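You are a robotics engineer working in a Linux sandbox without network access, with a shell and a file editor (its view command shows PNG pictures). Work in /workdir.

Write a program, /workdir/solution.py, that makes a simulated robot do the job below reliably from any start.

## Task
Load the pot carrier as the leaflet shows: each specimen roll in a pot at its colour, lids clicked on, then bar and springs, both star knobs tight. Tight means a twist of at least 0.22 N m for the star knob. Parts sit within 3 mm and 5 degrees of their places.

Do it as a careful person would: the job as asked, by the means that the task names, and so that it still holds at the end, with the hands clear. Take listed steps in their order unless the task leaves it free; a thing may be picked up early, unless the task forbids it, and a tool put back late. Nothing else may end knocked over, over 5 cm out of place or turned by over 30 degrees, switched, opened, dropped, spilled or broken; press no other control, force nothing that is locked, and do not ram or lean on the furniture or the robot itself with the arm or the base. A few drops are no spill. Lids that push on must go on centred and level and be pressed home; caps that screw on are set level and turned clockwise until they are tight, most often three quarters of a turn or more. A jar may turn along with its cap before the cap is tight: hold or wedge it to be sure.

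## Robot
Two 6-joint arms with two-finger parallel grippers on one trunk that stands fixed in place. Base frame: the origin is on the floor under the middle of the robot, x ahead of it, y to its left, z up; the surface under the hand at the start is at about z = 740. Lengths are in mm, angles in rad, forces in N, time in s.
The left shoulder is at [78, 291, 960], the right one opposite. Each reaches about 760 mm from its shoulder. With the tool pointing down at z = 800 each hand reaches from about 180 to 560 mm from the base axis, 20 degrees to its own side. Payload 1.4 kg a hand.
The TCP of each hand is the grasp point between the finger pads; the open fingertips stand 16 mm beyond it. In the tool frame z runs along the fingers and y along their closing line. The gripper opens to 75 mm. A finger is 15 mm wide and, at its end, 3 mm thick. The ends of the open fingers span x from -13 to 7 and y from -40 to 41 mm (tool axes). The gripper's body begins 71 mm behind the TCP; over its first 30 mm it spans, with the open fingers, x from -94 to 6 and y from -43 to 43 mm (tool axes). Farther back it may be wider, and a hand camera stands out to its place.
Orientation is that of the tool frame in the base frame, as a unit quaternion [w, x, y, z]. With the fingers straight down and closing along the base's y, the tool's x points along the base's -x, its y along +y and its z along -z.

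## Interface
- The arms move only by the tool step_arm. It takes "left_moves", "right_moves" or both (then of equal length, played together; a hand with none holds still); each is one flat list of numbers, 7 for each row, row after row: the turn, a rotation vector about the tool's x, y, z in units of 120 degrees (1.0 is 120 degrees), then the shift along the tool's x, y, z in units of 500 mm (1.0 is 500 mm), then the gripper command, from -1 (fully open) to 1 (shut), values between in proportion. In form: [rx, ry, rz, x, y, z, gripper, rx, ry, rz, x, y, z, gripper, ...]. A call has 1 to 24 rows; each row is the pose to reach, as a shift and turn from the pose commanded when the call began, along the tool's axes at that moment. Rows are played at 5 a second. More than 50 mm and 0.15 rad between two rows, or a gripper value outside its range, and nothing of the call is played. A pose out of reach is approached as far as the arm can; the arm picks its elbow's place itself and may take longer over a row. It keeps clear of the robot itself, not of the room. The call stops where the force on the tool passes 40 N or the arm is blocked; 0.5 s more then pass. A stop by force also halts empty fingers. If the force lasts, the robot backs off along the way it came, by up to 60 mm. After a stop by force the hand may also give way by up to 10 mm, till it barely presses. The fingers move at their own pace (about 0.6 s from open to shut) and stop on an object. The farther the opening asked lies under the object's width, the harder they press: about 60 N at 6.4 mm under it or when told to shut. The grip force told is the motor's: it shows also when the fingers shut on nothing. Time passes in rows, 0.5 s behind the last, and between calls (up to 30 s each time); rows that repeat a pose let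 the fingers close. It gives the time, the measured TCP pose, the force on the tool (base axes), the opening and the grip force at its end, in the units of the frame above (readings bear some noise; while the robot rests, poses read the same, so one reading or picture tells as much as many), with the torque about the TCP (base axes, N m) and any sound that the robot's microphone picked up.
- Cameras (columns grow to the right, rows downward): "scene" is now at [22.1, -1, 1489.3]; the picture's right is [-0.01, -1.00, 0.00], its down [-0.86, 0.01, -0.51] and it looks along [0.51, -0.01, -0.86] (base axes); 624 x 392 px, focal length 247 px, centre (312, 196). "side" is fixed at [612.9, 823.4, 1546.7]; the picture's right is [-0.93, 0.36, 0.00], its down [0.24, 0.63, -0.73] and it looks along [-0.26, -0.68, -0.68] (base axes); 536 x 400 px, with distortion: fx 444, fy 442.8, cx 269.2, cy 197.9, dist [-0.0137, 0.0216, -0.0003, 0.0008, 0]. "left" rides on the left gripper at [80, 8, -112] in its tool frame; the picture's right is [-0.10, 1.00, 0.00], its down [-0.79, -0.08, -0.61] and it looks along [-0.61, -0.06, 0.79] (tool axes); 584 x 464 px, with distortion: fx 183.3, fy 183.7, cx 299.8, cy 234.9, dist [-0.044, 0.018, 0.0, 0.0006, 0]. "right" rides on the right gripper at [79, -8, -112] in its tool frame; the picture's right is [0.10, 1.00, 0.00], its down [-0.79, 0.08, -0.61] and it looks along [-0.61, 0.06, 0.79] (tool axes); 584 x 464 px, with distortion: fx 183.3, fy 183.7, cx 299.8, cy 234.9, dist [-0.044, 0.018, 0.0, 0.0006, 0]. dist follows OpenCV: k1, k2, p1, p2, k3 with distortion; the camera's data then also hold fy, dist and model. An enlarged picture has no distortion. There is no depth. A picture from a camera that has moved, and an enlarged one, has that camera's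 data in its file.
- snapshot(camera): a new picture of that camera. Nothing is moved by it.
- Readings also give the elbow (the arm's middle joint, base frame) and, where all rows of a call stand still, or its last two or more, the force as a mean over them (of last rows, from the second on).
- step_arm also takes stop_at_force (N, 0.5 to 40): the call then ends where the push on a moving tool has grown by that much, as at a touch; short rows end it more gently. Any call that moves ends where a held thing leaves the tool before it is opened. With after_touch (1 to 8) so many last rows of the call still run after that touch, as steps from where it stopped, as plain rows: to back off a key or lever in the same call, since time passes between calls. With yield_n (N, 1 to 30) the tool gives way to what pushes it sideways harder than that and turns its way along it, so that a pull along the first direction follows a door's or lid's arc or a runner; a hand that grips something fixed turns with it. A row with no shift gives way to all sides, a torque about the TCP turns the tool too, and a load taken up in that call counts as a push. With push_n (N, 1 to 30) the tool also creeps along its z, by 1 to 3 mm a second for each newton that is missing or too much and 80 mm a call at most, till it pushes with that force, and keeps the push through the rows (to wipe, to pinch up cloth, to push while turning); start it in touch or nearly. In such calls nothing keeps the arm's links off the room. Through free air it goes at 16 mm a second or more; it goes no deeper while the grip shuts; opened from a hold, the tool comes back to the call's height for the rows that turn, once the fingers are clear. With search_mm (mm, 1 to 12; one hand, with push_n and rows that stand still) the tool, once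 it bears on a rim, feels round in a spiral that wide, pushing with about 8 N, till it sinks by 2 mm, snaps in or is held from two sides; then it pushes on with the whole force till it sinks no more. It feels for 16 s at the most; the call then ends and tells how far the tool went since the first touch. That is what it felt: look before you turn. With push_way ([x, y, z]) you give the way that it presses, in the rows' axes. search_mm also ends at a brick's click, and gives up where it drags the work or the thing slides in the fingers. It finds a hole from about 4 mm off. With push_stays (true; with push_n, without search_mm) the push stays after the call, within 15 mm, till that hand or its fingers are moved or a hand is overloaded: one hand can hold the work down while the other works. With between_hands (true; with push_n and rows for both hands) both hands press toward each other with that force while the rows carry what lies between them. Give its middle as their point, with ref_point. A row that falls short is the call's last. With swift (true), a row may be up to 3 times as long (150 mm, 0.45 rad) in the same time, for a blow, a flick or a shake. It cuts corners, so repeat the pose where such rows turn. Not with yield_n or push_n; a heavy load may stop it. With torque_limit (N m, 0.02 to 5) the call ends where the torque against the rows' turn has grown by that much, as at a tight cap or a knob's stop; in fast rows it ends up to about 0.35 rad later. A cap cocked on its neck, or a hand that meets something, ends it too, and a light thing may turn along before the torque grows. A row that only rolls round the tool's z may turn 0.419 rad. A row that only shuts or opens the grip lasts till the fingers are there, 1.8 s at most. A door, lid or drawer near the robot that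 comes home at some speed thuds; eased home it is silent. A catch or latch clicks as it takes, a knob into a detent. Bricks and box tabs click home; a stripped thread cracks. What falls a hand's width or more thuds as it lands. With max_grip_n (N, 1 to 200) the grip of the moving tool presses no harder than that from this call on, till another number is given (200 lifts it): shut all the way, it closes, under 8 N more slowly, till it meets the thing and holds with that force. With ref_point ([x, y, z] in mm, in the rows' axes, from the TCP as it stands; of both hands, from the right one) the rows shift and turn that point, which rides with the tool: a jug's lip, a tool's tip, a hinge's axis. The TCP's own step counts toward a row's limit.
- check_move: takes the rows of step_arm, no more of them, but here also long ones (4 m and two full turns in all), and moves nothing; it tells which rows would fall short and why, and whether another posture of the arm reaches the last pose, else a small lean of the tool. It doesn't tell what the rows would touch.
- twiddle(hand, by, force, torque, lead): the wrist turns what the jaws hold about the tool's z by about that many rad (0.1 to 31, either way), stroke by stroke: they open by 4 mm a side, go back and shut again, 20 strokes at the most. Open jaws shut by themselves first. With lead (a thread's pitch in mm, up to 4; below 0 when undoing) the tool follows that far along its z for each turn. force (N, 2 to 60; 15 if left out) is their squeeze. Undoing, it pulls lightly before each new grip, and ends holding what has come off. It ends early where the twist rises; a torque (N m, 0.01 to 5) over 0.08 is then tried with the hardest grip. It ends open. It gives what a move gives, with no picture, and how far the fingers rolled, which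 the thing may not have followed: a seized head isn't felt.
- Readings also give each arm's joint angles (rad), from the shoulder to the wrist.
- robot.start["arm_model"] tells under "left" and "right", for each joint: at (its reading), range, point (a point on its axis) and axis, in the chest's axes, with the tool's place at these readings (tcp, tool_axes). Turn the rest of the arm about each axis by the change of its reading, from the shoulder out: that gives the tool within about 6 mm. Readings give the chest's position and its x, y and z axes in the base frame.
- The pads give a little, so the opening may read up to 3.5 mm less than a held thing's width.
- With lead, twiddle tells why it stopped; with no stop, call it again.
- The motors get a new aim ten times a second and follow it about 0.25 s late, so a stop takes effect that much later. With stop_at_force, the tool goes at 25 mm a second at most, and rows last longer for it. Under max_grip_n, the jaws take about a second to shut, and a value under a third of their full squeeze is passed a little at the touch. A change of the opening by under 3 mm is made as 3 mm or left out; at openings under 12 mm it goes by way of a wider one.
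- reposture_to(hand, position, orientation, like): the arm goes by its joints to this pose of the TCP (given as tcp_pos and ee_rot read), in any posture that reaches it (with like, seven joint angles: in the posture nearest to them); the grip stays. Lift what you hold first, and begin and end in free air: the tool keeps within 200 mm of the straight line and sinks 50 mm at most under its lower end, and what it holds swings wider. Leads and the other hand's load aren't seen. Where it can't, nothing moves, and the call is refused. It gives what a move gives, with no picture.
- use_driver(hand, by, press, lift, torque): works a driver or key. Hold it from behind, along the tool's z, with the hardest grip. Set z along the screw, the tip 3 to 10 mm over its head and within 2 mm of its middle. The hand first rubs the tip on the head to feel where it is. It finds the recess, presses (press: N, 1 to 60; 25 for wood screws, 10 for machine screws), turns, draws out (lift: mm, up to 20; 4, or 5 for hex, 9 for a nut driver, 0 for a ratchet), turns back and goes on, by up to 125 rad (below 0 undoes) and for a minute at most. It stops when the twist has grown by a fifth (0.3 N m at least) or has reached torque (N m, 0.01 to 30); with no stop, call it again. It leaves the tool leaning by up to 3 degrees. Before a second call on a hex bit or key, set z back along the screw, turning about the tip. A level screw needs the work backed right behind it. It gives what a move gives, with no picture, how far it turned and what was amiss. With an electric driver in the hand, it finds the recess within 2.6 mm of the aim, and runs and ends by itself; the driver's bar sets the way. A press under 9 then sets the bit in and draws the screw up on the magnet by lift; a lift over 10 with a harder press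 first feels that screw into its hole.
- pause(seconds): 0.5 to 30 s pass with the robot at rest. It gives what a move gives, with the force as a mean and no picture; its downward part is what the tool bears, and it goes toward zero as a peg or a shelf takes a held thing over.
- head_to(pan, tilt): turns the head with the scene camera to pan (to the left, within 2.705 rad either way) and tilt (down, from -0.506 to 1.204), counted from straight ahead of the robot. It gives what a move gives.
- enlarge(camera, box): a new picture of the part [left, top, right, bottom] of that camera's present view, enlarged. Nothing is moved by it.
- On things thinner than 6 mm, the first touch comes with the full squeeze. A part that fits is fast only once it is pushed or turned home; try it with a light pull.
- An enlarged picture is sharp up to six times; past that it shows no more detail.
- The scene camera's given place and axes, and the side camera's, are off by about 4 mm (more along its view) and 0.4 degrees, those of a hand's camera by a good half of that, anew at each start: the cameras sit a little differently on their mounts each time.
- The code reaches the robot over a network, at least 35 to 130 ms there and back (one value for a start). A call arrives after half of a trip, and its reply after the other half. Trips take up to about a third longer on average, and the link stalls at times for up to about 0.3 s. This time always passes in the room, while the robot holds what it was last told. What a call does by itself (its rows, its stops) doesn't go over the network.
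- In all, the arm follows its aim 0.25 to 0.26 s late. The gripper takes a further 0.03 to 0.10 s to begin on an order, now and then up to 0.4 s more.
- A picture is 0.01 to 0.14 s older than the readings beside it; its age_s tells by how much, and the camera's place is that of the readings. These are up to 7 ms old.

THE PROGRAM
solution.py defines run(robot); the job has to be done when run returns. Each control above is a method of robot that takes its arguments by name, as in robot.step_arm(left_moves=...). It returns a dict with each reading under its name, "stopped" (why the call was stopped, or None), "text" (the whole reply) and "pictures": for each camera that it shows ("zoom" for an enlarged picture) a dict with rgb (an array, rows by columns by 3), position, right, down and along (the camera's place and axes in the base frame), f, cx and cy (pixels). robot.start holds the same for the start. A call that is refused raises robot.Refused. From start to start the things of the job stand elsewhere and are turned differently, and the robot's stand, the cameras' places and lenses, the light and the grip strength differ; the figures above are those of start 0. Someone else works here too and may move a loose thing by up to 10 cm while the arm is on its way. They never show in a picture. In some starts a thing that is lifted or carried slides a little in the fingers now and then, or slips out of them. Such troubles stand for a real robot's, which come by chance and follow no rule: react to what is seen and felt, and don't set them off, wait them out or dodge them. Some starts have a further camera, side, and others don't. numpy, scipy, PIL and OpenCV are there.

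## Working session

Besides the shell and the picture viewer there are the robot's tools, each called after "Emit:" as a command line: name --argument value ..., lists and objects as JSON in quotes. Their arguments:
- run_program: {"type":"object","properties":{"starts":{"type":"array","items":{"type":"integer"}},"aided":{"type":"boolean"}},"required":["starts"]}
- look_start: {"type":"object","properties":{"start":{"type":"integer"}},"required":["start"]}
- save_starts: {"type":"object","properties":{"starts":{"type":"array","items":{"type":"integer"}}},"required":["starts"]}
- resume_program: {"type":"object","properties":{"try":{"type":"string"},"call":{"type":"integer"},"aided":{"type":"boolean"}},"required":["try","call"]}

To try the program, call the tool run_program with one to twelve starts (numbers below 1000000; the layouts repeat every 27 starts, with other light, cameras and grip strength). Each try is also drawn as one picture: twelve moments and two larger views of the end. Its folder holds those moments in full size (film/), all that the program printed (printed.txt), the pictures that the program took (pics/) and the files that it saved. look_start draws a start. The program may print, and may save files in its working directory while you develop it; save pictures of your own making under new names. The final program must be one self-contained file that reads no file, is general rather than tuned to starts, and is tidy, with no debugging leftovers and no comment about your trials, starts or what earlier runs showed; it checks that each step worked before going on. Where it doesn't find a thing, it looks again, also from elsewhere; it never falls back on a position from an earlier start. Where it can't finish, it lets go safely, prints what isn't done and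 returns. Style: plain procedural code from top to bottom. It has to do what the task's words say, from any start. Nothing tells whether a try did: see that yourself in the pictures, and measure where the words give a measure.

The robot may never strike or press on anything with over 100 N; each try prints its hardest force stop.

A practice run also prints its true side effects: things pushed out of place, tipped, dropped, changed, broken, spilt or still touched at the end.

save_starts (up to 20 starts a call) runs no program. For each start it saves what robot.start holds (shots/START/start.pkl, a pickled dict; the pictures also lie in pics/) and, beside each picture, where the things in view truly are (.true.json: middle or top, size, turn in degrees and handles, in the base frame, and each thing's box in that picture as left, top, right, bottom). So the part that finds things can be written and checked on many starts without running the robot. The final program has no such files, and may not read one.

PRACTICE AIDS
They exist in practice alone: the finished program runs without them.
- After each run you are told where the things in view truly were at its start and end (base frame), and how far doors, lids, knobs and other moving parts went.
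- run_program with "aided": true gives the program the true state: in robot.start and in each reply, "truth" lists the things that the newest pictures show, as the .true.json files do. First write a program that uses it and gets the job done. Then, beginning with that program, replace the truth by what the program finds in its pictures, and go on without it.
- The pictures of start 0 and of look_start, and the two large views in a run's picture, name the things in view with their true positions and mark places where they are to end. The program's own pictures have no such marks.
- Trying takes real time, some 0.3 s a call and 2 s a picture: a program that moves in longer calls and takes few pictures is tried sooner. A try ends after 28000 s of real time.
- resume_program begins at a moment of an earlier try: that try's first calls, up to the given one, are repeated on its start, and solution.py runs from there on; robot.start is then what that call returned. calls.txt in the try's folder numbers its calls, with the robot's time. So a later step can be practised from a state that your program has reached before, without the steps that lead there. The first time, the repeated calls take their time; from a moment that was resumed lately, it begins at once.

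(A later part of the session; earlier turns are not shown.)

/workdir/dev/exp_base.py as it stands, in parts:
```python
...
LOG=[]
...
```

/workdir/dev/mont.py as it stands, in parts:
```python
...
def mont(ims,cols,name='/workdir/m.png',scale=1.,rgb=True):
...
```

Emit:
run_program --starts '[30,34,38,45,50,32]' --aided true

```text
start 30: the program ran to its end; ended at 36 s after 33 calls; force stops 0; side effects: none; picture: runs/008_start30/film.png
truly, at the start (base frame, mm): small test pot middle [595.0, 323.0, 780.0], turned -150.0 degrees; red specimen roll middle [436.0, 94.0, 772.0], turned 1.0 degrees; small test pot middle [520.0, 200.0, 780.0], turned -8.0 degrees; yellow specimen roll middle [330.0, 195.0, 772.0], turned -16.0 degrees; small test pot middle [738.0, 231.0, 780.0], turned -76.0 degrees; green specimen roll middle [334.0, 80.0, 772.0], turned 95.0 degrees; small test pot middle [638.0, 106.0, 780.0], turned 88.0 degrees; blue specimen roll middle [511.0, 114.0, 772.0], turned -74.0 degrees; clamp bar middle [417.0, -134.0, 747.0], turned -86.0 degrees; clamp spring middle [475.0, -403.0, 750.0], turned -134.0 degrees; clamp spring middle [326.0, -434.0, 750.0], turned -61.0 degrees; test pot lid middle [509.0, -312.0, 748.0], turned -108.0 degrees; test pot lid middle [537.0, -452.0, 748.0], turned -166.0 degrees; test pot lid middle [670.0, -391.0, 748.0], turned -2.0 degrees; test pot lid middle [790.0, -387.0, 748.0], turned 161.0 degrees; star knob middle [401.0, -399.0, 752.0], turned -164.0 degrees
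truly, at the end (base frame, mm): small test pot middle [595.0, 323.0, 780.0], turned -150.0 degrees; red specimen roll middle [436.0, 94.0, 772.0], turned 1.0 degrees; small test pot middle [520.0, 200.0, 780.0], turned -8.0 degrees; yellow specimen roll middle [330.0, 195.0, 772.0], turned -16.0 degrees; small test pot middle [738.0, 231.0, 780.0], turned -76.0 degrees; green specimen roll middle [334.0, 80.0, 772.0], turned 95.0 degrees; small test pot middle [638.0, 106.0, 780.0], turned 88.0 degrees; blue specimen roll middle [511.0, 114.0, 772.0], turned -74.0 degrees; clamp bar middle [417.0, -134.0, 747.0], turned -86.0 degrees; clamp spring middle [475.0, -403.0, 750.0], turned -134.0 degrees; clamp spring middle [326.0, -434.0, 750.0], turned -61.0 degrees; test pot lid middle [509.0, -312.0, 748.0], turned -108.0 degrees; test pot lid middle [537.0, -452.0, 748.0], turned -166.0 degrees; test pot lid middle [670.0, -391.0, 748.0], turned -2.0 degrees; test pot lid middle [790.0, -387.0, 748.0], turned 161.0 degrees; star knob middle [401.0, -399.0, 752.0], turned -164.0 degrees

start 34: the program ran to its end; ended at 24 s after 22 calls; force stops 0; side effects: none; picture: runs/008_start34/film.png
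truly, at the start (base frame, mm): small test pot middle [60.0, 684.0, 780.0], turned 43.0 degrees; red specimen roll middle [160.0, 548.0, 772.0], turned -1.0 degrees; small test pot middle [180.0, 663.0, 780.0], turned 71.0 degrees; yellow specimen roll middle [-17.0, 587.0, 772.0], turned 26.0 degrees; small test pot middle [204.0, 829.0, 780.0], turned -20.0 degrees; green specimen roll middle [225.0, 500.0, 772.0], turned 150.0 degrees; small test pot middle [273.0, 576.0, 780.0], turned -134.0 degrees; blue specimen roll middle [84.0, 589.0, 772.0], turned 136.0 degrees; clamp bar middle [354.0, 311.0, 747.0], turned -45.0 degrees; clamp spring middle [466.0, 263.0, 750.0], turned 8.0 degrees; clamp spring middle [584.0, 65.0, 750.0], turned -2.0 degrees; test pot lid middle [559.0, 228.0, 748.0], turned -114.0 degrees; test pot lid middle [776.0, 143.0, 748.0], turned -47.0 degrees; test pot lid middle [616.0, 333.0, 748.0], turned 174.0 degrees; test pot lid middle [718.0, 197.0, 748.0], turned -58.0 degrees; star knob middle [443.0, 114.0, 752.0], turned -41.0 degrees
truly, at the end (base frame, mm): small test pot middle [60.0, 684.0, 780.0], turned 43.0 degrees; red specimen roll middle [160.0, 548.0, 772.0], turned -1.0 degrees; small test pot middle [180.0, 663.0, 780.0], turned 71.0 degrees; yellow specimen roll middle [-17.0, 587.0, 772.0], turned 26.0 degrees; small test pot middle [204.0, 829.0, 780.0], turned -20.0 degrees; green specimen roll middle [225.0, 500.0, 772.0], turned 150.0 degrees; small test pot middle [273.0, 576.0, 780.0], turned -134.0 degrees; blue specimen roll middle [84.0, 589.0, 772.0], turned 136.0 degrees; clamp bar middle [354.0, 311.0, 747.0], turned -45.0 degrees; clamp spring middle [466.0, 263.0, 750.0], turned 8.0 degrees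; clamp spring middle [584.0, 65.0, 750.0], turned -2.0 degrees; test pot lid middle [559.0, 228.0, 748.0], turned -114.0 degrees; test pot lid middle [776.0, 143.0, 748.0], turned -47.0 degrees; test pot lid middle [616.0, 333.0, 748.0], turned 174.0 degrees; test pot lid middle [718.0, 197.0, 748.0], turned -58.0 degrees; star knob middle [443.0, 114.0, 752.0], turned -41.0 degrees

start 38: the program ran to its end; ended at 36 s after 33 calls; force stops 0; side effects: none; picture: runs/008_start38/film.png
truly, at the start (base frame, mm): small test pot middle [548.0, 111.0, 780.0], turned -11.0 degrees; red specimen roll middle [397.0, 110.0, 772.0], turned -107.0 degrees; small test pot middle [516.0, 206.0, 780.0], turned -21.0 degrees; yellow specimen roll middle [490.0, 364.0, 772.0], turned 28.0 degrees; small test pot middle [776.0, 211.0, 780.0], turned -126.0 degrees; green specimen roll middle [360.0, -27.0, 772.0], turned 95.0 degrees; small test pot middle [636.0, -14.0, 780.0], turned -76.0 degrees; blue specimen roll middle [361.0, 181.0, 772.0], turned -134.0 degrees; clamp bar middle [474.0, -83.0, 747.0], turned -88.0 degrees; clamp spring middle [387.0, -407.0, 750.0], turned -140.0 degrees; clamp spring middle [351.0, -470.0, 750.0], turned 25.0 degrees; test pot lid middle [460.0, -319.0, 748.0], turned -90.0 degrees; test pot lid middle [565.0, -472.0, 748.0], turned 33.0 degrees; test pot lid middle [624.0, -316.0, 748.0], turned 101.0 degrees; test pot lid middle [711.0, -410.0, 748.0], turned -5.0 degrees; star knob middle [344.0, -282.0, 752.0], turned 99.0 degrees
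truly, at the end (base frame, mm): small test pot middle [548.0, 111.0, 780.0], turned -11.0 degrees; red specimen roll middle [397.0, 110.0, 772.0], turned -107.0 degrees; small test pot middle [516.0, 206.0, 780.0], turned -21.0 degrees; yellow specimen roll middle [490.0, 364.0, 772.0], turned 28.0 degrees; small test pot middle [776.0, 211.0, 780.0], turned -126.0 degrees; green specimen roll middle [360.0, -27.0, 772.0], turned 95.0 degrees; small test pot middle [636.0, -14.0, 780.0], turned -76.0 degrees; blue specimen roll middle [361.0, 181.0, 772.0], turned -134.0 degrees; clamp bar middle [474.0, -83.0, 747.0], turned -88.0 degrees; clamp spring middle [387.0, -407.0, 750.0], turned -140.0 degrees; clamp spring middle [351.0, -470.0, 750.0], turned 25.0 degrees; test pot lid middle [460.0, -319.0, 748.0], turned -90.0 degrees; test pot lid middle [565.0, -472.0, 748.0], turned 33.0 degrees; test pot lid middle [624.0, -316.0, 748.0], turned 101.0 degrees; test pot lid middle [711.0, -410.0, 748.0], turned -5.0 degrees; star knob middle [344.0, -282.0, 752.0], turned 99.0 degrees

start 45: the program ran to its end; ended at 28 s after 33 calls; force stops 0; side effects: none; picture: runs/008_start45/film.png
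truly, at the start (base frame, mm): small test pot middle [537.0, 302.0, 780.0], turned -1.0 degrees; red specimen roll middle [387.0, 113.0, 772.0], turned -61.0 degrees; small test pot middle [537.0, 138.0, 780.0], turned -97.0 degrees; yellow specimen roll middle [438.0, 225.0, 772.0], turned 24.0 degrees; small test pot middle [813.0, 235.0, 780.0], turned -98.0 degrees; green specimen roll middle [469.0, 136.0, 772.0], turned 2.0 degrees; small test pot middle [655.0, 188.0, 780.0], turned -50.0 degrees; blue specimen roll middle [402.0, 307.0, 772.0], turned 130.0 degrees; clamp bar middle [484.0, -130.0, 747.0], turned -96.0 degrees; clamp spring middle [428.0, -349.0, 750.0], turned 175.0 degrees; clamp spring middle [389.0, -562.0, 750.0], turned -164.0 degrees; test pot lid middle [577.0, -344.0, 748.0], turned -115.0 degrees; test pot lid middle [558.0, -458.0, 748.0], turned -80.0 degrees; test pot lid middle [777.0, -383.0, 748.0], turned 52.0 degrees; test pot lid middle [667.0, -438.0, 748.0], turned -52.0 degrees; star knob middle [458.0, -414.0, 752.0], turned -76.0 degrees
truly, at the end (base frame, mm): small test pot middle [537.0, 302.0, 780.0], turned -1.0 degrees; red specimen roll middle [387.0, 113.0, 772.0], turned -61.0 degrees; small test pot middle [537.0, 138.0, 780.0], turned -97.0 degrees; yellow specimen roll middle [438.0, 225.0, 772.0], turned 24.0 degrees; small test pot middle [813.0, 235.0, 780.0], turned -98.0 degrees; green specimen roll middle [469.0, 136.0, 772.0], turned 2.0 degrees; small test pot middle [655.0, 188.0, 780.0], turned -50.0 degrees; blue specimen roll middle [402.0, 307.0, 772.0], turned 130.0 degrees; clamp bar middle [484.0, -130.0, 747.0], turned -96.0 degrees; clamp spring middle [428.0, -349.0, 750.0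], turned 175.0 degrees; clamp spring middle [389.0, -562.0, 750.0], turned -164.0 degrees; test pot lid middle [577.0, -344.0, 748.0], turned -115.0 degrees; test pot lid middle [558.0, -458.0, 748.0], turned -80.0 degrees; test pot lid middle [777.0, -383.0, 748.0], turned 52.0 degrees; test pot lid middle [667.0, -438.0, 748.0], turned -52.0 degrees; star knob middle [458.0, -414.0, 752.0], turned -76.0 degrees

start 50: the program ran to its end; ended at 44 s after 35 calls; force stops 0; side effects: none; picture: runs/008_start50/film.png
truly, at the start (base frame, mm): small test pot middle [180.0, 653.0, 780.0], turned 101.0 degrees; red specimen roll middle [166.0, 457.0, 772.0], turned -97.0 degrees; small test pot middle [191.0, 539.0, 780.0], turned -79.0 degrees; yellow specimen roll middle [127.0, 494.0, 772.0], turned -132.0 degrees; small test pot middle [309.0, 751.0, 780.0], turned 173.0 degrees; green specimen roll middle [284.0, 522.0, 772.0], turned 22.0 degrees; small test pot middle [428.0, 550.0, 780.0], turned 138.0 degrees; blue specimen roll middle [83.0, 564.0, 772.0], turned 169.0 degrees; clamp bar middle [375.0, 255.0, 747.0], turned -39.0 degrees; clamp spring middle [547.0, 59.0, 750.0], turned -121.0 degrees; clamp spring middle [628.0, 58.0, 750.0], turned 31.0 degrees; test pot lid middle [566.0, 192.0, 748.0], turned 5.0 degrees; test pot lid middle [706.0, 94.0, 748.0], turned 48.0 degrees; test pot lid middle [759.0, 354.0, 748.0], turned 174.0 degrees; test pot lid middle [742.0, 191.0, 748.0], turned 91.0 degrees; star knob middle [624.0, 128.0, 752.0], turned -128.0 degrees
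truly, at the end (base frame, mm): small test pot middle [180.0, 653.0, 780.0], turned 101.0 degrees; red specimen roll middle [166.0, 457.0, 772.0], turned -97.0 degrees; small test pot middle [191.0, 539.0, 780.0], turned -79.0 degrees; yellow specimen roll middle [127.0, 494.0, 772.0], turned -132.0 degrees; small test pot middle [309.0, 751.0, 780.0], turned 173.0 degrees; green specimen roll middle [284.0, 522.0, 772.0], turned 22.0 degrees; small test pot middle [428.0, 550.0, 780.0], turned 138.0 degrees; blue specimen roll middle [83.0, 564.0, 772.0], turned 169.0 degrees; clamp bar middle [375.0, 255.0, 747.0], turned -39.0 degrees; clamp spring middle [547.0, 59.0, 750.0], turned -121.0 degrees; clamp spring middle [628.0, 58.0, 750.0], turned 31.0 degrees; test pot lid middle [566.0, 192.0, 748.0], turned 5.0 degrees; test pot lid middle [706.0, 94.0, 748.0], turned 48.0 degrees; test pot lid middle [759.0, 354.0, 748.0], turned 174.0 degrees; test pot lid middle [742.0, 191.0, 748.0], turned 91.0 degrees; star knob middle [624.0, 128.0, 752.0], turned -128.0 degrees

start 32: the program ran to its end; ended at 35 s after 33 calls; force stops 0; side effects: none; picture: runs/008_start32/film.png
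truly, at the start (base frame, mm): small test pot middle [537.0, 333.0, 780.0], turned -142.0 degrees; red specimen roll middle [381.0, 254.0, 772.0], turned -14.0 degrees; small test pot middle [410.0, 177.0, 780.0], turned -79.0 degrees; yellow specimen roll middle [524.0, 427.0, 772.0], turned -137.0 degrees; small test pot middle [561.0, 251.0, 780.0], turned -40.0 degrees; green specimen roll middle [541.0, 175.0, 772.0], turned 103.0 degrees; small test pot middle [747.0, 165.0, 780.0], turned -90.0 degrees; blue specimen roll middle [482.0, 222.0, 772.0], turned -178.0 degrees; clamp bar middle [427.0, -67.0, 747.0], turned -89.0 degrees; clamp spring middle [481.0, -260.0, 750.0], turned 134.0 degrees; clamp spring middle [371.0, -410.0, 750.0], turned -113.0 degrees; test pot lid middle [667.0, -212.0, 748.0], turned 99.0 degrees; test pot lid middle [576.0, -380.0, 748.0], turned 30.0 degrees; test pot lid middle [749.0, -198.0, 748.0], turned -179.0 degrees; test pot lid middle [640.0, -474.0, 748.0], turned 16.0 degrees; star knob middle [479.0, -347.0, 752.0], turned 37.0 degrees
truly, at the end (base frame, mm): small test pot middle [537.0, 333.0, 780.0], turned -142.0 degrees; red specimen roll middle [381.0, 254.0, 772.0], turned -14.0 degrees; small test pot middle [410.0, 177.0, 780.0], turned -79.0 degrees; yellow specimen roll middle [524.0, 427.0, 772.0], turned -137.0 degrees; small test pot middle [561.0, 251.0, 780.0], turned -40.0 degrees; green specimen roll middle [541.0, 175.0, 772.0], turned 103.0 degrees; small test pot middle [747.0, 165.0, 780.0], turned -90.0 degrees; blue specimen roll middle [482.0, 222.0, 772.0], turned -178.0 degrees; clamp bar middle [427.0, -67.0, 747.0], turned -89.0 degrees; clamp spring middle [481.0, -260.0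, 750.0], turned 134.0 degrees; clamp spring middle [371.0, -410.0, 750.0], turned -113.0 degrees; test pot lid middle [667.0, -212.0, 748.0], turned 99.0 degrees; test pot lid middle [576.0, -380.0, 748.0], turned 30.0 degrees; test pot lid middle [749.0, -198.0, 748.0], turned -179.0 degrees; test pot lid middle [640.0, -474.0, 748.0], turned 16.0 degrees; star knob middle [479.0, -347.0, 752.0], turned 37.0 degrees
```

```bash
ls /workdir/runs
```

```text
003_start1
004_start3
005_start3
006_start3
007_start2
008_start30
008_start32
008_start34
008_start38
008_start45
008_start50
```

```bash
cd /workdir
python3 -c "
import sys;sys.path.insert(0,'dev')
import pickle;from mont import *
ims=[]
for s in (34,38,45):
  L=pickle.load(open(f'runs/008_start{s}/log.pkl','rb'))
  ims+=[L[i]['pic']['rgb'] for i in (0,1,3)]
mont(ims,3)
"
```

```text
(no output)
```

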